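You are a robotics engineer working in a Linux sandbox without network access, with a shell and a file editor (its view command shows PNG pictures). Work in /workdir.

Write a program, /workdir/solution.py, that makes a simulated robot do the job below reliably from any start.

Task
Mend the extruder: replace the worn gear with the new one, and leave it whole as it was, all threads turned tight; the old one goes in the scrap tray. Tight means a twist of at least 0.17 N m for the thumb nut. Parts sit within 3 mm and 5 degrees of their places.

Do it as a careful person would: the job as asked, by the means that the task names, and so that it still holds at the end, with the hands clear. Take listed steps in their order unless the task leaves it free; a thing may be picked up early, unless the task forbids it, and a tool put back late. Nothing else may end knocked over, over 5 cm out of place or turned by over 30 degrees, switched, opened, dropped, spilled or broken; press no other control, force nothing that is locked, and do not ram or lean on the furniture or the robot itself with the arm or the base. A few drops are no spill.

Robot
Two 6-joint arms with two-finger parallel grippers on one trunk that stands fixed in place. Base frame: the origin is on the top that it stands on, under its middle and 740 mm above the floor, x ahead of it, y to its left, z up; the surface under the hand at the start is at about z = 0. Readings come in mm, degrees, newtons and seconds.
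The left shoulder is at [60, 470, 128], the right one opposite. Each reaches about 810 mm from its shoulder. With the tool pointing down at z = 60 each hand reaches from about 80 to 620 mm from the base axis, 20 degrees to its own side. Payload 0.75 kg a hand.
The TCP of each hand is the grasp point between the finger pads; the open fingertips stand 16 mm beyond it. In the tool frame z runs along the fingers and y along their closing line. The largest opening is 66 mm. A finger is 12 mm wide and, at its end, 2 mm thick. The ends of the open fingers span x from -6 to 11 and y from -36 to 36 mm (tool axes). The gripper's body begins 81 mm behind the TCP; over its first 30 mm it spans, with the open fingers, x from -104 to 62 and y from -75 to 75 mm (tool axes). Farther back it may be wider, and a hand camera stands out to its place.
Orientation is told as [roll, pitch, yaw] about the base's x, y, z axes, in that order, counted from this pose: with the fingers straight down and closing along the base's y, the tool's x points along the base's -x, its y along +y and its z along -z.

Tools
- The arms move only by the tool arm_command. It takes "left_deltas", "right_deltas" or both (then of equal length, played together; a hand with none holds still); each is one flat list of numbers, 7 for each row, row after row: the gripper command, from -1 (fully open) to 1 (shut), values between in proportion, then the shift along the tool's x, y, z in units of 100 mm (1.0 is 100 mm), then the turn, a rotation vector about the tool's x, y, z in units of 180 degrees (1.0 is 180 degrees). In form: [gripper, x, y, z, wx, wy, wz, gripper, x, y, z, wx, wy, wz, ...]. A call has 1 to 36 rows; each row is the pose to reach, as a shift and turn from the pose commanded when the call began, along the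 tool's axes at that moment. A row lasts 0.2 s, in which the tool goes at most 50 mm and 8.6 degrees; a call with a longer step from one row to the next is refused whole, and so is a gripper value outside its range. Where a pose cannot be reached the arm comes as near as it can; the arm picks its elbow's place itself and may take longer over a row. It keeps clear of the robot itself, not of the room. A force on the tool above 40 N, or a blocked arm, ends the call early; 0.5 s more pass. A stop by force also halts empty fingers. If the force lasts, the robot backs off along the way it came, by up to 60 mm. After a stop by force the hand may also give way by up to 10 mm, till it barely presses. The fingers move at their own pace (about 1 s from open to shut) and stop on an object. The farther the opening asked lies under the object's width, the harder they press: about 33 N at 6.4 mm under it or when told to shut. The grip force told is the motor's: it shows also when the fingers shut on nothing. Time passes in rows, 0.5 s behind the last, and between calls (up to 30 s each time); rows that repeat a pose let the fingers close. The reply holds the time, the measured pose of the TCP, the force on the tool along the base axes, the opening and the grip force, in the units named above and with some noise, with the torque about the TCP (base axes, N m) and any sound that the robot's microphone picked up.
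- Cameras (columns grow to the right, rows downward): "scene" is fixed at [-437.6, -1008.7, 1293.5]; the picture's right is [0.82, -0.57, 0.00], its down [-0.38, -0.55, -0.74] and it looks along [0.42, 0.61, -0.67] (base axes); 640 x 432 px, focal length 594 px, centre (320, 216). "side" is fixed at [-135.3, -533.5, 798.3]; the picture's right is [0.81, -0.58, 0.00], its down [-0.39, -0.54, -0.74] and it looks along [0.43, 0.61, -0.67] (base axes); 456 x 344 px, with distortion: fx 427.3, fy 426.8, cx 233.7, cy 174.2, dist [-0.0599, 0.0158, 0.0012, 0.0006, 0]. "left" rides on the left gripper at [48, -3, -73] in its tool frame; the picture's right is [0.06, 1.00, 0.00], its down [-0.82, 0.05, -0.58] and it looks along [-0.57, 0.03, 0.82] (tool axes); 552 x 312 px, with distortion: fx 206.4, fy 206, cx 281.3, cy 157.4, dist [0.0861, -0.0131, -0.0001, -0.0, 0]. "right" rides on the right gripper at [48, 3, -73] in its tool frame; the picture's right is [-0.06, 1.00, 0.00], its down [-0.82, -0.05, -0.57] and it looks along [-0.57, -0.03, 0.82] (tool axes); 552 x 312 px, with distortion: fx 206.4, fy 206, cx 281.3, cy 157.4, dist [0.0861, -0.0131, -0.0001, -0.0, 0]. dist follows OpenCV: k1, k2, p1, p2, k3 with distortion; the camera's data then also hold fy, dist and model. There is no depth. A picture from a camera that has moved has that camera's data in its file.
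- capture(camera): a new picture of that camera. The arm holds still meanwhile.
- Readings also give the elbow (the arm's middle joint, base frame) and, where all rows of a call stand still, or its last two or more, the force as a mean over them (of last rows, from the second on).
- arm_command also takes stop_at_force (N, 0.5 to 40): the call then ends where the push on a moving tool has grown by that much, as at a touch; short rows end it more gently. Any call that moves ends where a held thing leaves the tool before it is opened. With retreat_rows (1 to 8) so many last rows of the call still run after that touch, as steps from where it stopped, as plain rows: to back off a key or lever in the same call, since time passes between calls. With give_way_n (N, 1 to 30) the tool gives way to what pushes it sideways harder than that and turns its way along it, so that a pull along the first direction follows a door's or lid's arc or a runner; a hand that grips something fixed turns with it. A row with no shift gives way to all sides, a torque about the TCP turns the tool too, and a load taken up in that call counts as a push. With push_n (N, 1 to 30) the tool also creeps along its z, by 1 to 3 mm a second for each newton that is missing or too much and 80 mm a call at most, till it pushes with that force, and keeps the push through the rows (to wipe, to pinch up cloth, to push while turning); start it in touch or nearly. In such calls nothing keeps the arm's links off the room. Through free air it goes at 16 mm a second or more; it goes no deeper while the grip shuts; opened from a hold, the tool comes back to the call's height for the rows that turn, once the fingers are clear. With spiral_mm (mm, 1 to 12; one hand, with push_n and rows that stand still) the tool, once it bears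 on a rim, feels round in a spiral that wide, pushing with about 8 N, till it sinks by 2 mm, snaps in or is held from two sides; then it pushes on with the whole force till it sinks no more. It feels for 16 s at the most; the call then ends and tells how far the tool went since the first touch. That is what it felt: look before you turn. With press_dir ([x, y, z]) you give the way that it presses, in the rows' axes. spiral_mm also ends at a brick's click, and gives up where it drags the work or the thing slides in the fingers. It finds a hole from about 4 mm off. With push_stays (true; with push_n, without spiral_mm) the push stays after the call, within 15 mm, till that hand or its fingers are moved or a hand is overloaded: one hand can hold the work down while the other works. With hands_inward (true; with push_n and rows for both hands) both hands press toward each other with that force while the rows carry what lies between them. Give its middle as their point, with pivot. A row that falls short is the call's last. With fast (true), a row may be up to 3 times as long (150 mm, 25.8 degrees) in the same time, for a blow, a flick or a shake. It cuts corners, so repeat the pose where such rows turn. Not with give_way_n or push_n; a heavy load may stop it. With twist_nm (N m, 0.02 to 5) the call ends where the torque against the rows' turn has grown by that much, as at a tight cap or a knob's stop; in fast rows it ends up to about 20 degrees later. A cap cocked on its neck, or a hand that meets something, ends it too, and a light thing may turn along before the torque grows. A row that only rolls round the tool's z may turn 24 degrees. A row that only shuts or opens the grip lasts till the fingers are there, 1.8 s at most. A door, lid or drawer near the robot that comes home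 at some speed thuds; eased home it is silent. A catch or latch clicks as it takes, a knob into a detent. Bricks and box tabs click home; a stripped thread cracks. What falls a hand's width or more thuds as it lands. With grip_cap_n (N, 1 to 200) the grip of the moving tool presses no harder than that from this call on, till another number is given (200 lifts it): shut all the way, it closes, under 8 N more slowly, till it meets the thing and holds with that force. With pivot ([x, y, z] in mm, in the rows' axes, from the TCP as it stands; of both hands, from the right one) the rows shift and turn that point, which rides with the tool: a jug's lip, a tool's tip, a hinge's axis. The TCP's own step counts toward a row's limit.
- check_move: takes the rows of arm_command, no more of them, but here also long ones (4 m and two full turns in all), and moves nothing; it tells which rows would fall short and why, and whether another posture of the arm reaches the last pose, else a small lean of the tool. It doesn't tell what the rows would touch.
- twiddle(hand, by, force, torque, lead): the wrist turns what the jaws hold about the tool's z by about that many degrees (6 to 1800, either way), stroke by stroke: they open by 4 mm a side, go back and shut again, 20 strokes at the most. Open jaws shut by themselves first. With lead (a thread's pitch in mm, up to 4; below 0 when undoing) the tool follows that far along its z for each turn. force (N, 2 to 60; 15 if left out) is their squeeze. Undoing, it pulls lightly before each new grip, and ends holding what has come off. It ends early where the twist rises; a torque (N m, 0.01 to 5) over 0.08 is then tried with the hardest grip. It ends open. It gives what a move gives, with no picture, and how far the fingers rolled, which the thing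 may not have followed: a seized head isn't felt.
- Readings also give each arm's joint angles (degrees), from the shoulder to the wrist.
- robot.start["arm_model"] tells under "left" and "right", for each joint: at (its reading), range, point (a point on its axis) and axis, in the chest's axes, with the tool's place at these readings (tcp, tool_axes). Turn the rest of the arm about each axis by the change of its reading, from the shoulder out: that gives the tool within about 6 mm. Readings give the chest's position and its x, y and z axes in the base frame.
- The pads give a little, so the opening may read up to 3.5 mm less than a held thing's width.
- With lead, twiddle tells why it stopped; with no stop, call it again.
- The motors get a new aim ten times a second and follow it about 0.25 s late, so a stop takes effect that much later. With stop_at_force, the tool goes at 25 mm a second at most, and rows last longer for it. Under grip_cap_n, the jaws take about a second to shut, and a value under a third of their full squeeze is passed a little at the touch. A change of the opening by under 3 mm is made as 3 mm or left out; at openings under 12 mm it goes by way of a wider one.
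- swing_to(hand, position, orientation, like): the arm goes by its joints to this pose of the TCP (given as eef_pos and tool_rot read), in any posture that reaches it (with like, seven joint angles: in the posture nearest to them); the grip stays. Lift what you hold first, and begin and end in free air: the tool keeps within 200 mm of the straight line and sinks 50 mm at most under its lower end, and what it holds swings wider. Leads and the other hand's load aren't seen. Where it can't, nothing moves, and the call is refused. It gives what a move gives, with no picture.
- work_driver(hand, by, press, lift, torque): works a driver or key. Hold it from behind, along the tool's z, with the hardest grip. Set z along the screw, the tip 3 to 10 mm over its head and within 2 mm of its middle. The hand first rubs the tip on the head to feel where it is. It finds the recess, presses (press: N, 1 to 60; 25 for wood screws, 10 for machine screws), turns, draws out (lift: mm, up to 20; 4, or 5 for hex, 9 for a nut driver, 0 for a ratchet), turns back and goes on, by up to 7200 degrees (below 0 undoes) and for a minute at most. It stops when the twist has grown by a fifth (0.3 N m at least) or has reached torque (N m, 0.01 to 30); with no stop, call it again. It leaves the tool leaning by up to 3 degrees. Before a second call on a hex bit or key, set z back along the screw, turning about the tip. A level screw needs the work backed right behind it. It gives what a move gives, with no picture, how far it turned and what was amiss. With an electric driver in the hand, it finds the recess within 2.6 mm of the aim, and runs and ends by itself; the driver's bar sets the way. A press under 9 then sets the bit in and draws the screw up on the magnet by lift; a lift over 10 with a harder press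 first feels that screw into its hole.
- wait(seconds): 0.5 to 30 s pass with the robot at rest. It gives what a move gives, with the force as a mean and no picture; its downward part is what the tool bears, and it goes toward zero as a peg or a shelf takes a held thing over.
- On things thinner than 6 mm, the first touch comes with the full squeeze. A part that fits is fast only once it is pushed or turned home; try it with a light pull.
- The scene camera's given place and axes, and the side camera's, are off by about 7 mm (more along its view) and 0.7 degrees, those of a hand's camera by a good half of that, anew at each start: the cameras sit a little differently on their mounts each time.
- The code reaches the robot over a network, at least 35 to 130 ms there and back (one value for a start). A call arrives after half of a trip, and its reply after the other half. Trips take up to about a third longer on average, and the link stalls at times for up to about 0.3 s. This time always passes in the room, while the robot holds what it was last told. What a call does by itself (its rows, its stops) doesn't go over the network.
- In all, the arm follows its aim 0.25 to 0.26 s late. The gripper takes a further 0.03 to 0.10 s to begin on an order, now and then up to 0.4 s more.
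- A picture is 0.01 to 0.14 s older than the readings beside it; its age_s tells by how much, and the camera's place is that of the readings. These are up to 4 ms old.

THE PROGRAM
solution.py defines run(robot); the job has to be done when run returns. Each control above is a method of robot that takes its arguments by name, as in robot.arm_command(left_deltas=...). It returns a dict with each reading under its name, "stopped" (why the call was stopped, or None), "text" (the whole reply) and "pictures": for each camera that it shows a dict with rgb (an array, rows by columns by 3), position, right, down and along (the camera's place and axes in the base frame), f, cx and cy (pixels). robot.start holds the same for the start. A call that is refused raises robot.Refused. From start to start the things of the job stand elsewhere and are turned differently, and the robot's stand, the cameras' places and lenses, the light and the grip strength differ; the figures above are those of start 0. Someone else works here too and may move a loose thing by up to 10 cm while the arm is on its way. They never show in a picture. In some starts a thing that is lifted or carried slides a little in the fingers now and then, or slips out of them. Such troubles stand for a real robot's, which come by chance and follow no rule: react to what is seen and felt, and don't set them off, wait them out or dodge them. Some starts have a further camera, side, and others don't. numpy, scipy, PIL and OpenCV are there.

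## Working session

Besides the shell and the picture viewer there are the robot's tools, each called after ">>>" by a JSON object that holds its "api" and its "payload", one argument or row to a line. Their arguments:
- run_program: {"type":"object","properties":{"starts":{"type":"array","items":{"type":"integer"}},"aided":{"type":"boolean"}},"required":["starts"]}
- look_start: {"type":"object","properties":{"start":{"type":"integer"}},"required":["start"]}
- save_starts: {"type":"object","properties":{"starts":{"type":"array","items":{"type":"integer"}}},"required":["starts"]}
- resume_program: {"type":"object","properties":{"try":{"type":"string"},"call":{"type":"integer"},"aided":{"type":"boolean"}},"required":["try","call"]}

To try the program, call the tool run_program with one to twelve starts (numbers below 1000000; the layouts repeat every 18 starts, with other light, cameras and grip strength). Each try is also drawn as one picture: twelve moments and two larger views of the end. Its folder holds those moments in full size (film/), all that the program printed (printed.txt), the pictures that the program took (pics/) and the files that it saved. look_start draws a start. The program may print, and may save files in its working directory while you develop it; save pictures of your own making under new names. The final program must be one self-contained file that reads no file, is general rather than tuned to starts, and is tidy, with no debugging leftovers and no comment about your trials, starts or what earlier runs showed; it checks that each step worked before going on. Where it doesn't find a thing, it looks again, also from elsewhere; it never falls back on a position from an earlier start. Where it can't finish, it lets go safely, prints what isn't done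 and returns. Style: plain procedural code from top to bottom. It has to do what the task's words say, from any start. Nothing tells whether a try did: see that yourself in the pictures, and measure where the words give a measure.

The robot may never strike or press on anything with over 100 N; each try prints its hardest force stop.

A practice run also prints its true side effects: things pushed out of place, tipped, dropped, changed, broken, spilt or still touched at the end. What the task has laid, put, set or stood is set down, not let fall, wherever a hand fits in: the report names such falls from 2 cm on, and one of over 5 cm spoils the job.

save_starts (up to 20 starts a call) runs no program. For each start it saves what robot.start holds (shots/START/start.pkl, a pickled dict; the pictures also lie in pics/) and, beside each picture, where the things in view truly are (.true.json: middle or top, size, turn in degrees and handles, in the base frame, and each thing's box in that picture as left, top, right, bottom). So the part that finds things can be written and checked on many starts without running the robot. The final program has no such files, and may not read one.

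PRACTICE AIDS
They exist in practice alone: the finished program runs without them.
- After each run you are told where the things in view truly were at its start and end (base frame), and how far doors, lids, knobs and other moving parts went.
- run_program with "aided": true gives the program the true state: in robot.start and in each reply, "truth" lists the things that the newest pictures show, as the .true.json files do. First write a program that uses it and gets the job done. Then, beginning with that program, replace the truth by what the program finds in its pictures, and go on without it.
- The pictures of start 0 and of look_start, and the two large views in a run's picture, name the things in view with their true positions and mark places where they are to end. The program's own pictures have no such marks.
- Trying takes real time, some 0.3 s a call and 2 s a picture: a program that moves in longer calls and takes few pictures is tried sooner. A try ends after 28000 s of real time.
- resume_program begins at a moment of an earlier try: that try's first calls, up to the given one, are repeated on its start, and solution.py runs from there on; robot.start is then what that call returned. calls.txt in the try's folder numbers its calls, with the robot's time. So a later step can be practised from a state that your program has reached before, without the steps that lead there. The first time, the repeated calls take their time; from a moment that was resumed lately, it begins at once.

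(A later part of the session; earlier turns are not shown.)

```bash
cd /workdir && cat dev/job.py
```

```text
# ---------------------------------------------------------------- room for the hands

SHOULDER = {"left": np.array([60.0, 470.0]), "right": np.array([60.0, -470.0])}
REACH = 550.0
SAFE = 132.0
PAD = 3.0
LEAN = 38.0

def other(hand):
    return "left" if hand == "right" else "right"

def stretch(hand, T):
    return np.linalg.norm(T[..., :2, 3] - SHOULDER[hand], axis=-1)

def nearest(T):
    return min(SIDE, key=lambda hand: stretch(hand, T))

def hand_for(T):
    """The hand that does most of the work, unless that place is far for it and nearer for the other."""
    main = nearest(pose("extruder"))
    return main if stretch(main, T) < 530 else nearest(T)

def wrist(hand, T):
    """How far the wrist is rolled from its middle when the tool points down."""
    out = T[..., :2, 3] - SHOULDER[hand]
    angle = np.arctan2(-T[..., 1, 0], -T[..., 0, 0]) - np.arctan2(out[..., 1], out[..., 0])
    return (np.degrees(angle) + 180) % 360 - 180

def heights(skip, fixtures=True):
    """How high things stand over each cell of the table. The fixtures are the leaflet and the robot."""
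    H = S.leaflet * fixtures
    for place, radius, height in (((0, 0), 50, 70), ((0, 0), 32, 900), (SHOULDER["left"], 115, 300),
                                  (SHOULDER["right"], 115, 300)):
        H = np.maximum(H, fixtures * height * (np.linalg.norm(GRID - place, axis=2) < radius))
    for name, thing in S.thing.items():
        if name not in skip and thing.state in ("loose", "fitted", "perched"):
            T = pose(name)
            xy = (GRID - T[:2, 3]) @ T[:2, :2]
            for s in thing.shape:
                H = np.maximum(H, (T[2, 3] + s["z"][1]) * inside(s, xy))
    return H.astype(np.float32)

def widened(H, mm):
    size = 2 * int(round(mm / CELL)) + 1
    return cv2.dilate(H, cv2.getStructuringElement(cv2.MORPH_ELLIPSE, (size, size)))

def hand_points(opening):
    """Points on the fingers, the camera and the underside of the gripper's body."""
    box = lambda x0, x1, y, up: [(a, b, TIP - up) for a in np.linspace(x0, x1, int((x1 - x0) / 12) + 2)
                                 for b in np.linspace(-y, y, int(y / 6) + 2)]
    points = box(-104, 62, 75, 97) + box(-104, 62, 75, 130) + box(30, 65, 25, 76) + box(-50, 50, 50, 220)
    for up in (0, 15, 30, 45, 60, 80):
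        points += box(-3 - 0.4 * up, 10 + 0.2 * up, opening / 2 + 3 + 0.5 * up, up)
    return np.array(points)

def underside(name):
    rim = np.vstack([outline(s, np.array([0, 0, 500.0]), 8)[0] for s in S.thing[name].shape]) * [1, 1, 0]
    return np.vstack([rim, rim / 2])

def placed(poses, points):
    return np.einsum("nij,kj->nki", poses[:, :3, :3], points) + poses[:, None, :3, 3]

def room(poses, points, H):
    """For each pose of the tool, by how many mm its points clear all that stands."""
    P, clear = placed(poses, points), np.zeros(len(poses))
    for margin in (4, 9, 15, 22, 30):
        wide = widened(H, margin)[cell(P[..., :2])]
        clear[((wide == 0) | (P[..., 2] > wide + min(margin, 12))).all(1)] = margin
    return clear

def jaws_round(hand, name):
    return min(max(S.thing[name].opening, width(hand) + 13), 66)

def lean_of(hold):
    """By how much the tool leans, about its closing line, when the held part is upright."""
    return np.degrees(np.arctan2(hold[0, 2], -hold[2, 2]))

def free_spot(hand, name, shared):
    """A pose on the table for the held part, as near upright as can be; a shared one is in reach of both hands."""
    part = S.thing[name]
    base = inv(part.hold)
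    if part.makeshift:
        lean = lean_of(part.hold)
        lean -= 180 * np.sign(lean) * (abs(lean) > LEAN + part.makeshift + 1)
        base = frame(DOWN) @ frame(spin([0, np.clip(lean, -LEAN, LEAN), 0]))
    base = frame(spin([0, 0, -heading(base)]) @ base[:3, :3])
    base = raised(base, -bottom(name, base @ part.hold))
    xy = GRID[::5, ::5].reshape(-1, 2)
    xy = xy[(xy[:, 0] > 95) & (np.abs(np.linalg.norm(xy - SHOULDER[hand], axis=1) - 370) < REACH - 370)]
    tools = np.array([flat(0, 0, 0, yaw) @ base for yaw in range(0, 360, 30)])[None].repeat(len(xy), 0)
    tools[..., :2, 3] = xy[:, None]
    tools = tools.reshape(-1, 4, 4)
    both = stretch(other(hand), tools) < REACH
    cost = np.linalg.norm(tools[:, :2, 3] - home(name)[:2, 3], axis=1) + 0.4 * np.abs(wrist(hand, tools))
    cost += 2 * np.maximum(stretch(hand, tools) - 470, 0) + 3 * np.maximum(170 - np.hypot(*tools[:, :2, 3].T), 0)
    cost += 1000 * (np.abs(wrist(hand, tools)) > 140)
    cost += 1000 * ~both + 2 * np.maximum(stretch(other(hand), tools) - 500, 0) if shared else 120 * both
    order = np.argsort(cost)[:6000]
    points = np.vstack([hand_points(jaws_round(hand, name)), carry(part.hold, underside(name))])
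    clear = room(tools[order], points, heights([name]))
    for k in order[np.argsort(cost[order] + 15 * (30 - clear) + 2000 * (clear == 0))]:
        if reachable(hand, tools[k]) and reachable(hand, raised(tools[k], 60)):
            log('   spot', name, tools[k][:2, 3], 'wrist', wrist(hand, tools[k]), 'clear', clear[order == k], 'cost', cost[k])
            return tools[k] @ part.hold
    raise Again(f"there is no place to set the {name} down")

def grip(name, yaw):
    """The tool's pose on a part. The thin cover is taken deeper where there is room under it."""
    part = S.thing[name]
    tip = -3.5 if name == "cover" and part.state != "loose" else part.tip
    return pose(name) @ upright(0, 0, tip, yaw) @ flat(-PAD if part.period else 0, 0, 0)

def grip_yaw(hand, name):
    part = S.thing[name]
    yaws = np.array(part.yaws if part.period or part.state != "loose" else range(0, 360, 15))
    tools = np.array([grip(name, yaw) for yaw in yaws])
    cost = np.abs(wrist(hand, tools)) + 1000 * (np.abs(wrist(hand, tools)) > 165)
    if part.state == "loose":
        cost += 10 * (30 - room(tools, hand_points(part.opening), heights([name, tray_under(pose(name))])))
        cost += np.abs(wrist(hand, home(name) @ inv(pose(name)) @ tools)) if part.period else 0
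        cost += 100 * ~np.isin(yaws, part.yaws) if name == "knob" else 0
    return yaws[cost.argmin()]

# ---------------------------------------------------------------- moving about and looking

def travel(hand, T):
    """Go to a pose over all that stands. A held part is carried no higher than it must."""
    name, A = held_by(hand), tool(hand)
    g = gap(A, T)
    if np.hypot(*g[:2]) < 10 and abs(g[5]) < 15:
        return move(hand, T, 12)
    g[5] = (heading(T) - heading(A) + 180) % 360 - 180
    g[5] += 360 * round((wrist(hand, T) - wrist(hand, A) - g[5]) / 360)
    t = np.linspace(0, 1, int(max(np.hypot(*g[:2]) / 5, abs(g[5]) / 4)) + 2)
    lean_from, lean_to = (flat(0, 0, 0, -heading(B)) @ frame(B[:3, :3]) for B in (A, T))
    at = lambda k: flat(*(A[:3, 3] + k * g[:3]), heading(A) + k * g[5]) @ part_way(lean_from, gap(lean_from, lean_to), k)
    path = np.array([at(k) for k in t])
    points = hand_points(width(hand))
    if name:
        points = np.vstack([points, carry(S.thing[name].hold, underside(name))])
    P = placed(path, points)
    under = np.clip(widened(heights([name]), 16)[cell(P[..., :2])], 18, 220)
    z = path[:, 2, 3] + (under + 20 - P[..., 2]).max(1)
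    z = z if name else np.maximum(z, np.maximum(path[:, 2, 3], SAFE + TIP))
    rise(hand, z[0] - 8)
    z[0], z[-1] = max(z[0], tool(hand)[2, 3]), max(z[-1], T[2, 3])
    z = (z - 12 * np.abs(np.arange(len(z))[:, None] - np.arange(len(z)))).max(1)
    rise(hand, z[0] - 14)
    steps = np.hypot(np.hypot(*g[:2]) * t[1], np.diff(z)) / (12 if name else 30)
    rows = np.r_[0, np.cumsum(np.maximum(steps, abs(g[5]) * t[1] / 7.5))]
    ks = np.r_[np.interp(np.linspace(0, rows[-1], int(rows[-1]) + 2), rows, t), 1]
    play(hand, [aim_for(hand, raised(at(k), np.interp(k, t, z) - at(k)[2, 3])) for k in ks])
    if z[-1] > T[2, 3] + 3:
        move(hand, T, 12 if name else 18)

def rest(hand):
    T = upright(250, 330 * SIDE[hand], 250, 0)
    if np.linalg.norm(gap(tool(hand), T)[:3]) > 30:
        travel(hand, T)

def hover(hand, xy, tip_z, yaw, back):
    """Look at a place from some mm behind it, or from as near as reach and room allow."""
    rest(other(hand))
    out = xy - back * spin([0, 0, yaw])[:2, 0] - SHOULDER[hand]
    far = np.clip(np.linalg.norm(out), 190, np.sqrt(595 ** 2 - (max(tip_z, SAFE) + 88) ** 2))
    tools = np.array([upright(*(SHOULDER[hand] + unit(out) * k), tip_z, yaw) for k in np.arange(far, 180, -20)])
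    tools[:, 0, 3] = np.maximum(tools[:, 0, 3], 130)
    clear = np.minimum(room(tools, hand_points(66), heights([])), 22)
    T = raised(tools[clear.argmax()], 0 if clear.any() else max(SAFE - tip_z, 0))
    travel(hand, T @ flat(0, 0, 0, wrist(hand, T) - np.clip(wrist(hand, T), -160, 160)))
    return look(hand)

def fixed_views(pictures):
    return [(make_view(pictures[name]), camera_frame(pictures[name])) for name in S.fixed]

def overview():
    """Fresh pictures from the fixed cameras, with the arms out of the way."""
    for hand in SIDE:
        rest(hand)
    return fixed_views({name: S.robot.capture(camera=name)["pictures"][name] for name in S.fixed})

def views_for(hand, name):
    """Hand pictures that may show a thing: where it was, where the fixed cameras suggest, then all over."""
    back = 20 if name == "extruder" else 65 if "tray" in name else 35
    if S.thing[name].state != "unseen":
        xy = pose(name)[:2, 3]
        yaw = yaw_of(pose(name)) + 90 if name == "extruder" else 0
        yaw += 180 * (abs(wrist(hand, upright(*xy, 0, yaw))) > 140)
        for turn in (0, 80, -80, 180):
            yield hover(hand, xy, 175, yaw + turn, back)
    found, visited = [item for view, cam in overview() for item in guesses(view, cam, name)], []
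    for score, T in sorted(found, key=lambda item: -item[0]):
        if score > 0.2 and len(visited) < 3 and all(np.linalg.norm(gap(T, A)[:2]) > 50 for A in visited):
            visited.append(T)
            yield hover(hand_for(T), T[:2, 3], 150, 0, back)
    for hand, side in SIDE.items():
        for x, y in ((250, 330), (220, 180), (220, 30)):
            for yaw in (0, -90, 90):
                yield hover(hand, np.array([x, y * side]), 200, yaw, 0)

def size_up(name, sights, place):
    """Look from three sides at a patch that may be a fallen part. Tells whether it is."""
    part, hand = S.thing[name], hand_for(flat(*place))
    for turn in (90, -90, 0):
        towards = pose("extruder")[:2, 3] - place[:2]
        tip_z = max(place[2] + 45, widened(heights([], False), 70)[cell(place[:2])] + 15)
        view = hover(hand, place[:2], tip_z, np.degrees(np.arctan2(towards[1], towards[0])) + turn, 25)
        observe(view, "extruder")
        sights.append(evidence(view, name))
        place = likeliest_place(sights, name)[1]
    share, T = how_it_lies(sights[1:], name, place)
    log('   lies', share, T[:3, 3], 'tilt', np.degrees(np.arccos(T[2, 2])))
    if share < 0.5:
        return False
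    floor, play = TRAY_FLOOR if tray_under(T) else 0.0, inv(home(name)) @ T
    lay(name, T, 4, 3, floor)
    if T[2, 2] > 0.98 and np.hypot(*play[:2, 3]) < 3 and -3 < play[2, 3] < part.entry:
        part.state, part.play = "perched", flat(0, 0, max(play[2, 3], 0))
    elif T[2, 2] < 0.98 or abs(T[2, 3] - floor) > 4.5 or stretch(nearest(T), T) > 575 or not observe(view, name):
        part.state, part.lie = "askew", inv(pose("extruder")) @ T
    return True

def find(hand, name):
    """Make sure by a hand's camera where a thing stands, searching farther and farther afield."""
    thing, tried = S.thing[name], []
    for view in views_for(hand, name):
        if thing.state == "lost":
            observe(view, "extruder")
            if gauge(view, name, np.arange(0, thing.entry + 3, 4)):
                return
            thing.state, sight = "lost", evidence(view, name)
            score, place = likeliest_place([sight], name, tried)
            log('   patch', score, place)
            if score > 0.15:
                tried.append(place)
                if size_up(name, [sight], place):
                    return
            if score > 0.15 or name in ("knob", "nut A", "nut B"):
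                continue
        if thing.seen_by and observe(view, name) or search(view, name):
            return
    if name in BODIES:
        thing.state, thing.seen_by = "lost", set()
    raise Again(f"the {name} is nowhere to be seen")

def make_sure(name):
    """Find the extruder and this thing again if there is reason to doubt their places. Right a part that is askew."""
    for n in ("extruder", name):
        thing = S.thing[n]
        for _ in range(4):
            if thing.state == "askew":
                pick_up(n)
                if passable(n, thing.hold):
                    turn_over(n)
            if thing.state in SIDE and thing.makeshift:
                lower(thing.state, n, free_spot(thing.state, n, False))
                thing.state = "lost"
            if thing.state in ("unseen", "lost", "loose") and not thing.seen_by:
                for hand in SIDE:
                    if not held_by(hand) and thing.state == "lost":
                        open_to(hand, min(width(hand) + 25, 66))
                find(hand_for(pose(n)), n)
        if thing.state == "askew":
            raise Again(f"the {n} doesn't come to lie upright")

def get_to_know(hand, name):
    """Each arm has errors of its own, so a thing that only the other hand has seen gets a look from afar."""
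    if hand not in S.thing[name].seen_by:
        find(hand, name)

def survey():
    """Find the extruder and the trays roughly, then the extruder well."""
    S.fixed = [name for name in ("scene", "side") if name in S.robot.start["pictures"]]
    for hand in SIDE:
        rise(hand, 235, 25)
    views = overview() + fixed_views(S.robot.start["pictures"])
    for name in ("extruder", "scrap tray", "spares tray"):
        score, T = max((item for view, cam in views for item in guesses(view, cam, name)), key=lambda item: item[0])
        log('   rough', name, score, T[:2, 3], yaw_of(T))
        if score > 0.25:
            lay(name, T, 20, 6)
    make_sure("extruder")
    hand = hand_for(pose("extruder"))
    for turn in (45, 90):
        view = hover(hand, pose("extruder")[:2, 3], SAFE, yaw_of(pose("extruder")) + turn, 0)
        confirm(view, "extruder")
    slopes_seen = []
    for view, cam in views:
        score, T = min(guesses(view, cam, "extruder")[:2], key=lambda item: abs(gap(item[1], pose("extruder"))[5]))
        error = gap(T, pose("extruder"))[:2]
        if score > 0.25 and np.linalg.norm(error) < 80:
            slopes_seen.append(leaflet_heights(view, frame(p=[*error, 0]) @ cam))
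    S.leaflet = max(slopes_seen, key=np.sum, default=S.leaflet)
    for name in ("scrap tray", "spares tray"):
        make_sure(name)
    lay("new gear", pose("spares tray"), 25, 5, TRAY_FLOOR)

# ---------------------------------------------------------------- taking and setting down

def confirm(view, name, surely=False):
    """Give the step up if a picture shows that a thing is no longer in its place."""
< truncated lines 302-373 >
...off_home(name)[2], 0))
    part.state = state
    open_to(hand, jaws_round(hand, name))

def take(hand, name):
    reach_for(hand, name)
    shut_on(hand, name, S.thing[name].width)
    lift(hand, name)

def ways_to_take(name, x, y, z, across, yaws, tilt):
    """Poses of the tool on one hold of a part that lies askew, in the part's frame, and what speaks against each."""
    T, opening = pose(name), min(across + 17, 66)
    ways = [(yaw, lean, depth) for yaw in yaws for lean in range(-180, 180, 10) for depth in (0, 2, 4, 7)]
    grips = np.array([flat(x, y, z, yaw) @ frame(DOWN) @ frame(spin([0, lean, 0])) @ frame(p=[-PAD, 0, depth - TIP])
                      for yaw, lean, depth in ways])
    _, lean, depth = np.abs(ways).T
    slant = np.degrees(np.arccos(np.clip(-(T @ grips)[:, 2, 2], -1, 1)))
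    cost = np.where(lean > LEAN + tilt, 400 - lean, np.maximum(lean - LEAN, 0)) + 0.3 * slant + 0.1 * lean - 3 * depth
    cost += 0.3 * np.hypot(x, y)
    fit = (slant < LEAN + 8) & ((lean <= LEAN + tilt) | (lean > 150 - LEAN))
    P = placed(grips, [(a, b * opening / 2, TIP - up) for a in (-2, 9) for b in (-1, 1) for up in range(0, 30, 3)])
    for s in BODIES[name]["slabs"]:
        fit &= ~(inside(s, P[..., :2]) & (P[..., 2] > s["z"][0]) & (P[..., 2] < s["z"][1])).any(1)
    grips, points, H = grips[fit], hand_points(opening), heights([name, tray_under(T)])
    P = placed(T @ grips, points)
    free = (P[..., 2] > np.maximum(widened(H, 3)[cell(P[..., :2])] - 1.5, min(bottom(name, T), 4)) + 0.5).all(1)
    return zip(grips[free], cost[fit][free] - np.minimum(room(T @ grips[free], points, H), 15))

def passable(name, hold):
    """Whether a part that is held so is upside down, with its first hold free for the other hand."""
    return hold[2, 2] > 0.85 and carry(hold, BODIES[name]["holds"][0][:3])[0] < -35

def makeshift_grip(name):
    """The hand, its pose and the hold that best let a part that lies askew be righted, or else moved into the open."""
    T = pose(name)
    options = [(cost - 80 * passable(name, inv(G)) + 0.1 * abs(wrist(hand, T @ G)) + 25 * (hand != hand_for(T)), hand, G, hold)
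               for hold in BODIES[name]["holds"] for G, cost in ways_to_take(name, *hold) for hand in SIDE]
    for cost, hand, G, hold in sorted(options, key=lambda option: option[0]):
        if all(reachable(hand, T @ G @ flat(0, 0, -back)) for back in (0, 60)):
            log('   makeshift', hand, hold[:4], 'lean', lean_of(inv(G)), 'slant', np.degrees(np.arccos(-(T @ G)[2, 2] * .9999)), 'cost', cost)
            return hand, G, hold[3], hold[5]
    raise Again(f"the {name} lies where it can't be taken")

def pick_up(name):
    """Take a part that lies askew in whatever way it can be taken."""
    part = S.thing[name]
    try:
        hand, G, across, part.makeshift = makeshift_grip(name)
        rest(other(hand))
        get_to_know(hand, "extruder")
        S.arm[hand].grip = 1 - min(across + 17, 66) / 33
        travel(hand, pose(name) @ G @ flat(0, 0, -60))
        for back in (25, 3):
            _, share, T = climb([evidence(snap(hand), name)], name, pose(name), (4, 2, 1, 0.5), level=True)
            log('   refit', share, gap(pose(name), T)[:2])
            if np.linalg.norm(gap(pose(name), T)) > 15:
                raise Again(f"the {name} is not where it was")
            T = T if share > 0.4 else pose(name)
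            part.lie = inv(pose("extruder")) @ T
            move(hand, T @ G @ flat(0, 0, -back), 8)
        settle(hand, T @ G, 1, 1.5, 4)
        log('   miss', gap(tool(hand), T @ G)); snap(hand)
        shut_on(hand, name, across)
    except Again:
        lose(name)
        raise
    part.state, part.hold = hand, inv(G)
    if np.linalg.norm(off_home(name)) < 30:
        draw_off(hand, name)
    shift(hand, 30, 4)

def swing(hand, degrees):
    """Swing the tool about the wrist."""
    T = tool(hand) @ flat(0, 0, -200)
    for part in np.linspace(0, degrees, 16)[1:].reshape(3, 5):
        play(hand, [aim_for(hand, T @ frame(spin([0, a, 0])) @ flat(0, 0, 200)) for a in part])

def turn_over(name):
    """Pass a part that is held upside down to the other hand, which takes it from its upper side."""
    part, raised_hands = S.thing[name], []
    giver, taker, (*end, across, _, _) = part.state, other(part.state), BODIES[name]["holds"][0]
    get_to_know(taker, "extruder")
    rest(taker)
    try:
        for hand in (giver, taker):
            point = (250, 20 * SIDE[hand], 290) if hand == giver else carry(pose(name), end)
            T = flat(*point, -90 * SIDE[hand]) @ frame(DOWN) @ frame(spin([0, -70, 0])) @ flat(-PAD, 0, 9 - TIP)
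            travel(hand, T @ flat(0, 0, -240 if hand == taker else -200) @ frame(spin([0, 70, 0])) @ flat(0, 0, 200))
            raised_hands.append(hand)
            swing(hand, -70)
        open_to(taker, 66)
        move(taker, T @ flat(0, 0, -40), 10)
        snap(taker)
        move(taker, T, 8)
        settle(taker, T, 2, 2, 3)
        snap(taker)
        shut_on(taker, name, across)
        part.state, part.hold = taker, inv(tool(taker)) @ pose(name)
        open_to(giver, 66)
    finally:
        for hand in sorted(raised_hands, key=lambda hand: hand == part.state):
            move(hand, tool(hand) @ flat(0, 0, -40), 10)
            swing(hand, np.degrees(np.arccos(-tool(hand)[2, 2])))
    rest(giver)

def lower(hand, name, T):
    """Lower the held part till it touches, let go and draw back."""
    part, floor = S.thing[name], bottom(name, T)
    over = lambda: min(bottom(name, pose(name)), tips(hand)[2]) - floor
    travel(hand, raised(T @ inv(part.hold), 38))
    observe_held(look(hand), name)
    move(hand, raised(T @ inv(part.hold), 18), 10)
    settle(hand, raised(T @ inv(part.hold), 8), 2.5, 2, 4)
    for _ in range(4):
        shift(hand, -over() - 10, 3, stop_at_force=3)
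        if over() < 2:
            break
    log('   down', pose(name)[:3, 3], over())
    lay(name, pose(name), 2, 3, floor)
    open_to(hand, jaws_round(hand, name))
    rise(hand, tool(hand)[2, 3] + 50, 8)

def set_down(hand, name, T):
    lower(hand, name, T)
    observe(look(hand), name)
    make_sure(name)

def fetch(hand, name):
    """Get a part into this hand, by way of the other and the table if it is out of reach."""
    part = S.thing[name]
    if part.state not in SIDE:
        take(hand if stretch(hand, pose(name)) < REACH else nearest(pose(name)), name)
    if part.state == other(hand):
        set_down(other(hand), name, free_spot(other(hand), name, True))
        take(hand, name)

# ---------------------------------------------------------------- the thumb nuts

STROKE = 270.0
STROKE_RISE = 0.6
THREAD = 5.2

def grip_nut(hand, name, roll_to):
    """Open, wind the wrist back, see how high the nut stands and shut on it squarely. Tells that height."""
    part = S.thing[name]
    open_to(hand, part.opening)
    roll(hand, wrist(hand, tool(hand)) - roll_to)
    view = look(hand)
    confirm(view, "extruder")
    gauge(view, name, [part.play[2, 3]])
    height = float(np.clip(part.play[2, 3], 0, THREAD + 1))
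    part.play = flat(0, 0, height)
    settle(hand, home(name) @ upright(0, 0, max(height + 1.5, 4), heading(inv(home(name)) @ tool(hand))), 0.8, 1, 5)
    shut_on(hand, name, part.width)
    loosen(S.thing["extruder"].slots, [0.7, 0.7, 0.5])
    return height

def unscrew(hand, name):
    part = S.thing[name]
    reach_for(hand, name)
    counted = part.play[2, 3]
    for _ in range(18):
        height = grip_nut(hand, name, -STROKE / 2)
        roll(hand, -STROKE, STROKE_RISE)
        counted += STROKE_RISE
        part.play = flat(0, 0, min(height + STROKE_RISE, THREAD))
        if counted > THREAD + 0.7 and height > THREAD - 1.6:
            part.play = flat(0, 0, THREAD)
            return lift(hand, name)
    raise Again(f"the {name} doesn't come loose")

def twist_home(hand, name):
    """Turn the gripped nut on by small steps. Tells the greatest torque with which it resisted."""
    felt = []
    while len(felt) < 5 and max(felt, default=0) < 0.27:
        roll(hand, 3.5)
        felt.append(S.robot.wait(seconds=1.0)[hand + "_moment"][2])
    log('   felt', felt)
    return max(felt)

def tighten(hand, name):
    """Run a nut that sits on its stud down, then turn it till it resists well above what is asked."""
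    part, best = S.thing[name], 0
    for _ in range(16):
        height = grip_nut(hand, name, STROKE / 2)
        part.play = flat(0, 0, max(height - STROKE_RISE, 0))
        if roll(hand, STROKE, -STROKE_RISE, 22 if height > 1.6 else 9, twist_nm=0.15)["stopped"]:
            for tries in (1, 2, 3, 4):
                grip_nut(hand, name, STROKE / 2)
                torque = twist_home(hand, name)
                best = max(best, torque)
                if torque < 0.12:
                    break
                if torque > 0.26 or tries == 4 and best > 0.22:
                    return open_to(hand, part.opening)
    raise Again(f"the {name} doesn't get tight")

# ---------------------------------------------------------------- fitting parts

def off_home(name):
    return carry(inv(home(name)), pose(name)[:3, 3])

def tooth_phase(view, name):
    """Where the teeth of the held gear lie, in degrees of its own frame."""
    angles = np.radians(np.arange(0, 360, 1.0))
    rim = np.c_[22.6 * np.cos(angles), 22.6 * np.sin(angles), np.full(360, 8.0)]
    uv = pixels(view["pic"], plane(carry(inv(camera(view["hand"])) @ pose(name), rim)))[None]
    light, shown = sample(view["log"], uv)[0].mean(1), sample(view["free"], uv)[0] > 0.99
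    light = light - gaussian_filter1d(light, 5, mode="wrap")
    wave = (light * np.exp(30j * angles))[shown].sum()
    log('   phase', np.degrees(np.angle(wave)) / 30, abs(wave) / np.abs(light[shown]).sum())
    return np.degrees(np.angle(wave)) / 30

def feel_down(hand, name, goal):
    """Lower the held part in small steps. Tells whether it got onto all its pins."""
    stalls = 0
    while off_home(name)[2] > S.thing[name].deep and stalls < 4:
        height = off_home(name)[2]
        coax(hand, goal(height - 1.5))
        stalls = stalls + 1 if off_home(name)[2] > height - 0.3 else 0
        log('   at', off_home(name))
    return stalls < 4

def insert(hand, name):
    """Bring the held part over its pins, down to its seat, and let go."""
    part, turn = S.thing[name], 0.0
    goal = lambda height: raised(home(name), height) @ flat(0, 0, 0, turn) @ inv(part.hold)
    if not part.period:
        yaw = min(part.yaws, key=lambda a: abs(wrist(hand, home(name) @ upright(0, 0, 0, a))))
        turn = yaw - heading(inv(part.hold))
    rest(other(hand))
    travel(hand, goal(part.entry + 22))
    view = look(hand)
    confirm(view, "extruder")
    if name == "new gear":
        turn += (6 - tooth_phase(view, name) - turn + 6) % 12 - 6
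    settle(hand, goal(part.entry + 7), 1, 1.5, 5)
    confirm(look(hand), "extruder")
    settle(hand, goal(part.entry + 2), 0.5, 0.8, 8)
    confirm(look(hand), "extruder")
    on_stud = lambda: "nut" in name and off_home(name)[2] < 9
    if not feel_down(hand, name, goal) and not on_stud():
        log('   stalled', off_home(name)); snap(hand)
        if name == "new gear" and off_home(name)[2] < 11:
            play(hand, [S.arm[hand].aim @ flat(0, 0, 0, a) for a in (2, 4, 6, 4, 2, 0, -2, -4, -6, -4, -2, 0)], push_n=2)
        else:
            press(hand, 6, spiral_mm=3)
    for newtons in (20, 25) if name == "knob" else (2,) if "nut" in name else (4, 8):
        if not on_stud() and (off_home(name)[2] > 1.5 or newtons in (4, 20)):
            press(hand, newtons)
    loosen(S.thing["extruder"].slots, [1, 1, 1])
    log('   seat', off_home(name))
    if off_home(name)[2] > 2.5 and not on_stud():
        draw_off(hand, name)
        raise Again(f"the {name} doesn't go down to its seat")
    let_go(hand, name, "perched")
    if "nut" in name:
        part.play = flat(0, 0, THREAD)

def inspect(hand, name):
    """Look whether a part that was let go sits in its place."""
    part = S.thing[name]
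    rise(hand, SAFE + TIP - 8, 8)
    open_to(hand, 66)
    view = look(hand)
    confirm(view, "extruder")
    if not gauge(view, name, [0]) and not gauge(view, name, np.arange(0, part.entry + 3, 4)):
        lose(name)
        raise Again(f"the {name} is not to be seen in its place")
    if part.play[2, 3] > 2 or np.abs(turn_of(part.play)).max() > 3.5:
        raise Again(f"the {name} doesn't sit right")
    part.state, part.play = "fitted", flat(*part.play[:2, 3], 0) if part.period else np.eye(4)

# ---------------------------------------------------------------- the job

def take_off(name):
    part = S.thing[name]
    make_sure(name)
    if part.state in ("fitted", "perched"):
        (unscrew if "nut" in name else take)(hand_for(home(name)), name)
    if part.state in SIDE:
        set_down(part.state, name, free_spot(part.state, name, False))

def scrap(name):
    part, hand = S.thing[name], nearest(pose("scrap tray"))
    make_sure(name)
    get_to_know(hand, "scrap tray")
    fetch(hand, name)
    set_down(hand, name, flat(*pose("scrap tray")[:2, 3], TRAY_FLOOR, -heading(inv(part.hold))))
    if tray_under(pose(name)) != "scrap tray":
        raise Again(f"the {name} is not in the scrap tray")

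def put_on(name):
    part, hand = S.thing[name], hand_for(home(name))
    make_sure(name)
    get_to_know(hand, "extruder")
    if part.state == "perched" and "nut" in name:
        reach_for(hand, name)
    elif part.state != "perched" or part.play[2, 3] > 2 or np.abs(turn_of(part.play)).max() > 3.5:
        fetch(hand, name)
        insert(hand, name)
    elif np.linalg.norm(gap(tool(hand), home(name))[:2]) > 30:
        hover(hand, home(name)[:2, 3], SAFE, yaw_of(home(name)) + 90, 0)
    if "nut" in name:
        tighten(hand, name)
    inspect(hand, name)

def clear_hands():
    for hand in SIDE:
        if held_by(hand):
            set_down(hand, held_by(hand), free_spot(hand, held_by(hand), False))
        rest(hand)

def attempt(step, *what, tries=8):
    for k in range(tries):
        try:
            for hand in SIDE:
                if S.arm[hand].grip > 0.99 and not held_by(hand):
                    open_to(hand, width(hand) + 12)
            step(*what)
            checkpoint((step.__name__ + "_" + "".join(what)).replace(" ", ""))
            return
        except Again as trouble:
            log('!!', trouble)
            checkpoint(f"again_{int(S.now['time'])}")
            if k == tries - 1:
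                raise

def run(robot):
    begin(robot)
    try:
        attempt(survey)
        for name in ("knob", "nut A", "nut B", "cover", "lever"):
            attempt(take_off, name)
        attempt(scrap, "worn gear")
        for name in ("new gear", "lever", "cover", "nut A", "nut B", "knob"):
            attempt(put_on, name)
    except Again as trouble:
        print("Not done:", trouble)
    attempt(clear_hands)
```

```bash
cd /workdir && sed -n 295,380p dev/job.py
```

```text
        make_sure(name)
    lay("new gear", pose("spares tray"), 25, 5, TRAY_FLOOR)

# ---------------------------------------------------------------- taking and setting down

def confirm(view, name, surely=False):
    """Give the step up if a picture shows that a thing is no longer in its place."""
    if held_by(view["hand"]):
        observe_held(view, held_by(view["hand"]))
    seen = observe(view, name)
    if seen is False or surely and not seen:
        S.thing[name].seen_by.clear()
        raise Again(f"the {name} is not where it was")

def reach_for(hand, name):
    """Bring the open fingers round a part, looking on the way."""
    part = S.thing[name]
    subject, part.makeshift = name if part.state == "loose" else "extruder", 0
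    over = part.entry + 12 if subject == "extruder" else part.shape[-1]["z"][1] - part.tip + 18
    rest(other(hand))
    get_to_know(hand, subject)
    yaw = grip_yaw(hand, name)
    S.arm[hand].grip = 1 - part.opening / 33
    travel(hand, raised(grip(name, yaw), over + (20 if subject == "extruder" else 45)))
    confirm(look(hand), subject, True)
    move(hand, raised(grip(name, yaw), over), 10)
    confirm(look(hand), subject)
    settle(hand, raised(grip(name, yaw), over - 5), 1.5, 3)
    confirm(look(hand), subject)
    shift(hand, gap(tool(hand), grip(name, yaw))[2] + 3)
    confirm(look(hand), subject)
    settle(hand, grip(name, yaw), 0.8, 0.7)
    miss = gap(tool(hand), grip(name, yaw))
    if np.abs(miss[:2]).max() > 2.5 or not -2.5 < miss[2] < 4:
        S.thing[subject].seen_by.clear()
        raise Again(f"the fingers can't get round the {name}")

def shut_on(hand, name, across):
    part, opening = S.thing[name], width(hand)
    ease(hand)
    open_to(hand, 0)
    if abs(width(hand) - across) > (4 if part.makeshift else 2.5):
        open_to(hand, opening)
        if part.state not in SIDE:
            lose(name)
        raise Again(f"the fingers didn't shut on the {name} as they should")
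    part.across = width(hand)

def lift(hand, name):
    """Draw the gripped part straight up, off the table or its pins."""
    part, start = S.thing[name], tool(hand)[2, 3]
    hold = inv(tool(hand)) @ pose(name)
    square = round(heading(inv(hold)) / 90) * 90 if part.period else heading(inv(hold))
    pinned, part.state = part.state != "loose", hand
    part.gripped = part.hold = frame(upright(0, 0, 0, square)[:3, :3].T, hold[:3, 3] * [1, 0, 1])
    if pinned:
        loosen(S.thing["extruder"].slots, [1, 1, 1])
        draw_off(hand, name)
    rise(hand, max(start + 18, tool(hand)[2, 3] + 6), 5)
    observe_held(look(hand), name)

def draw_off(hand, name):
    """Raise the held part till it is off its pins, but let go rather than lift the extruder by it."""
    part = S.thing[name]
    for _ in range(8):
        missing = part.entry + 3 - off_home(name)[2]
        if missing < 0:
            return
        shift(hand, min(missing + 3, 6 if "nut" in name else 15), 2.5)
        if S.now[hand + "_wrist_force"][2] < (-11.5 if "nut" in name else -15):
            break
    move(hand, tool(hand), 5)
    let_go(hand, name, "perched")
    raise Again(f"the {name} doesn't come off")

def let_go(hand, name, state):
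    """Open the fingers on a part that sits on its pins."""
    part = S.thing[name]
    part.play = flat(0, 0, max(off_home(name)[2], 0))
    part.state = state
    open_to(hand, jaws_round(hand, name))

def take(hand, name):
    reach_for(hand, name)
    shut_on(hand, name, S.thing[name].width)
    lift(hand, name)
```

```bash
cd /workdir && cat dev/arm.py dev/hooks.py dev/summ.sh dev/ed.py
```

```text
# ---------------------------------------------------------------- the arms

TIP = 16.3
STIFF = np.array([1e9, 4.0, 4.0, 1e9, 2.5, 1e9])
PLAY = np.array([0.15, 0.35, 0.28, 0.1, 0.14, 0.1])

    """A step didn't work and may be tried anew."""

def width(hand):
    return S.now[hand + "_width"]

def held_by(hand):
    return next((name for name, thing in S.thing.items() if thing.state == hand), None)

def command(hand, rows, end, **options):
    """One call of the arm. It notices a part that has left the fingers, and a stop that wasn't asked for."""
    try:
        reply = S.robot.arm_command(**{hand + "_deltas": [float(v) for v in rows]}, **options)
    except S.robot.Refused as refusal:
        raise Again(f"a move of the {hand} arm was refused: {refusal}")
    S.now.update(reply)
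    read_joints()
    arm, reply["short"] = S.arm[hand], "out of reach" in reply["text"]
    if reply["stopped"] or reply["short"]:
        arm.aim = read_tool(S.now, hand)
    else:
        arm.aim = chain(arm.model, S.chest, arm.q + lag(hand))[0] if "push_n" in options else end
    trace(hand, options, reply)
    name = held_by(hand)
    if name and width(hand) < S.thing[name].across - 4:
        lose(name)
        raise Again(f"the {name} slipped out of the fingers")
    if reply["stopped"] and not options:
        S.thing["extruder"].seen_by.clear()
        raise Again(f"the {hand} hand was stopped on its way")
    return reply

def part_way(A, g, t):
    return frame(spin(g[3:] * t) @ A[:3, :3], A[:3, 3] + g[:3] * t)

def play(hand, poses, **options):
    """Run rows through poses given as the arm reads them."""
    arm, path = S.arm[hand], []
    for A, B in zip([arm.aim, *poses], poses):
        g = gap(A, B)
        n = int(max(np.linalg.norm(g[:3]) / 45, np.linalg.norm(g[3:]) / 8.4)) + 1
        path += [part_way(A, g, k / n) for k in range(1, n + 1)]
    for k in range(0, len(path), 36):
        rows = []
        for T in path[k:k + 36]:
            D = inv(arm.aim) @ T
            rows += [arm.grip, *(D[:3, 3] / 100), *(turn_of(D) / 180)]
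        reply = command(hand, rows, T, **options)
        if reply["stopped"] or reply["short"]:
            break
    return reply

def joints_for(hand, T):
    """The joint readings at which the tool truly stands at T."""
    arm = S.arm[hand]
    return solve(arm.model, S.chest + S.x[arm.slots[6:9]], T, arm.q + bias(hand)) - bias(hand)

def reachable(hand, T):
    """Whether the arm gets there within its joints' ranges, and with a bent wrist."""
    arm, q = S.arm[hand], joints_for(hand, T)
    there = chain(arm.model, S.chest + S.x[arm.slots[6:9]], q + bias(hand))[0]
    q, (low, high) = (q + 180) % 360 - 180, np.array(arm.model["range"])[JOINTS].T
    return np.abs(gap(there, T)).max() < 0.5 and (q > low + 4).all() and (q < high - 4).all() and q[4] > 20

def aim_for(hand, T):
    return chain(S.arm[hand].model, S.chest, joints_for(hand, T))[0]

def move(hand, T, mm):
    """Go straight to a true pose nearby, by so many mm a row."""
    aim = S.arm[hand].aim
    g = gap(aim, aim_for(hand, T))
    n = int(np.linalg.norm(g[:3]) / mm) + 1
    return play(hand, [part_way(aim, g, min(k, n) / n) for k in range(1, n + 2)])

def shift(hand, up, mm=5.0, **options):
    """Raise or lower the aim."""
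    aim, n = S.arm[hand].aim, int(abs(up) / mm) + 1
    return play(hand, [raised(aim, up * min(k, n) / n) for k in range(1, n + 2)], **options)

def rise(hand, z, mm=10.0):
    """Go straight up till the tool is truly that high."""
    for _ in range(3):
        if tool(hand)[2, 3] < z - 1:
            shift(hand, z + 4 - tool(hand)[2, 3], mm)

def roll(hand, by, up=0.0, step=22.0, **options):
    """Turn about the tool's axis; above zero is the way that tightens."""
    arm, n = S.arm[hand], int(abs(by) / step) + 1
    rows = [v for t in np.arange(1, n + 1) / n for v in (arm.grip, 0, 0, -up * t / 100, 0, 0, by * t / 180)]
    return command(hand, rows, arm.aim @ flat(0, 0, -up, by), **options)

def lag(hand):
    """How far each motor's aim lies ahead of its joint, from the torque that it tells."""
    J = chain(S.arm[hand].model, S.chest, S.arm[hand].q)[1]
    F = np.array(S.now[hand + "_wrist_force"])
    M = np.array(S.now[hand + "_moment"]) + np.cross([0, 0, 0.2], F)
    return -(np.degrees(J[:3]).T @ F / 1000 + J[3:].T @ M) / STIFF

def coax(hand, T):
    """One step toward T, with each joint's aim led by what its friction takes."""
    arm, g = S.arm[hand], gap(tool(hand), T)
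    g[:3] *= min(1, 10 / (np.linalg.norm(g[:3]) + 1e-9))
    weight = np.array([1, 1, 0.6, 0.8, 0.8, 1.0])
    A = chain(arm.model, S.chest, arm.q + bias(hand))[1] * weight[:, None]
    want = np.linalg.solve(A.T @ A + np.diag([0.3, 1.5, 1.0, 0.1, 0.1, 0.01]), A.T @ (weight * g))
    ahead = np.where(STIFF < 10, PLAY * np.clip(want / 0.08, -1, 1) - lag(hand), 0)
    aimed = solve(arm.model, S.chest, arm.aim, arm.q)
    return play(hand, [chain(arm.model, S.chest, aimed + want + 0.7 * ahead)[0]] * 3)

def ease(hand):
    """Take the strain off the motors, so that the tool neither pushes nor creeps."""
    arm = S.arm[hand]
    play(hand, [chain(arm.model, S.chest, solve(arm.model, S.chest, arm.aim, arm.q) - lag(hand))[0]] * 2)

def settle(hand, T, across=0.5, along=1.0, tries=10):
    """Work the joints through their friction till the tool stands at T."""
    for _ in range(tries):
        g = gap(tool(hand), T)
        there = np.hypot(*g[:2]) < across and abs(g[2]) < along and np.abs(g[3:]).max() < 0.8
        if there or np.linalg.norm(S.now[hand + "_wrist_force"]) > 28:
            break
        coax(hand, T)

def open_to(hand, mm):
    arm = S.arm[hand]
    arm.grip = float(np.clip(1 - mm / 33.0, -1, 1))
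    play(hand, [arm.aim])

def press(hand, newtons, **options):
    play(hand, [S.arm[hand].aim] * 8, push_n=newtons, **options)
    ease(hand)

def upright(x, y, tip_z, yaw):
    """The tool pointing down with its fingertips there."""
    return flat(x, y, tip_z + TIP, yaw) @ frame(DOWN)

def tips(hand):
    return carry(tool(hand), [0, 0, TIP])

def heading(T):
    """The yaw of a tool that points down."""
    return yaw_of(T @ frame(DOWN))
import pickle as _pk, base64 as _b64, zlib as _zl
_n = [0]; _log = []; _truth = {}
np.set_printoptions(suppress=True, linewidth=220, precision=1)
def log(*a):
    if not _log: _log.append(open('log.txt', 'w'))
    print(*a, file=_log[0], flush=True)
def trace(hand, kw, r):
    t = tips(hand)
    if S.thing['extruder'].state == 'loose': t = carry(inv(pose('extruder')), t)
    extra = [l for l in r['text'].split('\n') if not l.startswith(('left_', 'right_', 'time', 'chest', 'left joints', 'right joints'))]
    log(f"{r['time']:.1f} {hand[0]}", t, 'F', np.array(r[hand + '_wrist_force']), 'Mz', r[hand + '_moment'][2], 'q6 %.0f' % S.arm[hand].q[5], 'w', r[hand + '_width'], kw or '', r['stopped'] or '', extra or '')
def _state():
    return {k: v for k, v in vars(S).items() if k not in ('robot', 'now')}, {k: v for k, v in S.now.items() if k not in ('pictures', 'arm_model')}
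def note(view, name, fit, ok, prior):
    if 'k' not in view:
        _n[0] += 1; view['k'] = _n[0]; view['fits'] = []; view['state'] = _pk.dumps(_state())
    d = change(prior, fit['T'], middle(name)) if name in S.thing else np.zeros(6)
    log(f"  v{view['k']} {name} {'ok' if ok else 'NO'} good {fit['good']:.2f} n {fit['count']} sur {fit.get('surprise', 0):.1f} d", d)
    view['fits'].append({k: (v if k != 'e' else dict(P=v['P'])) for k, v in fit.items() if k in ('T', 'e', 'hit', 'good', 'count')})
    h = view['hand']
    _pk.dump(dict(tag=name, hand=h, pic=view['pic'], mount=S.arm[h].mount if h in S.arm else None, width=width(h) if h in S.arm else 0, fits=view['fits'], state=view['state']), open(f"v{view['k']:03d}.pkl", 'wb'))
def snap(hand, tag='snap'):
    v = look(hand); note(v, tag, dict(T=np.eye(4), good=0, count=0), True, np.eye(4)); return v
def checkpoint(label):
    log('==', label, S.now['time']); _pk.dump(_state(), open(f'state_{label}.pkl', 'wb'))
def restore(robot, blob):
    a, now = _pk.loads(_zl.decompress(_b64.b64decode(blob))); vars(S).update(a); S.robot = robot; S.now = dict(now); S.now.update(robot.start); read_joints()
def truth(hand='scene'):
    r = S.robot.capture(camera=hand)
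    out = {t['name'] + ('2' if t['name'] == 'thumb nut' and sum(u['name'] == 'thumb nut' for u in r['truth'][:i]) else ''): t for i, t in enumerate(r.get('truth', [])) if 'centre' in t}
    log('   truth', [(n, t['centre'], t['yaw'], t['tilt']) for n, t in out.items() if 'leaflet' not in n and 'tray' not in n])
    return out
#!/bin/bash
for d in /workdir/runs/$1_start*; do echo "${d##*/}: $(grep -E '!!|felt|stalled' $d/log.txt | sed -e 's/^ *//; s/felt //; s/0\./\./g; s/, / /g; s/the //g' | tr '\n' ';' | cut -c1-${2:-600})"; done
def sub(p,a,b,n=1):
    p='/workdir/dev/'+p; s=open(p).read(); assert s.count(a)>=1,(p,a)
    if n==1: assert s.count(a)==1,(p,a,s.count(a))
    open(p,'w').write(s.replace(a,b))
def between(p,a,b,new):
    p='/workdir/dev/'+p; s=open(p).read(); i=s.index(a); j=s.index(b,i+1) if b else len(s)
    open(p,'w').write(s[:i]+new+s[j:])
```

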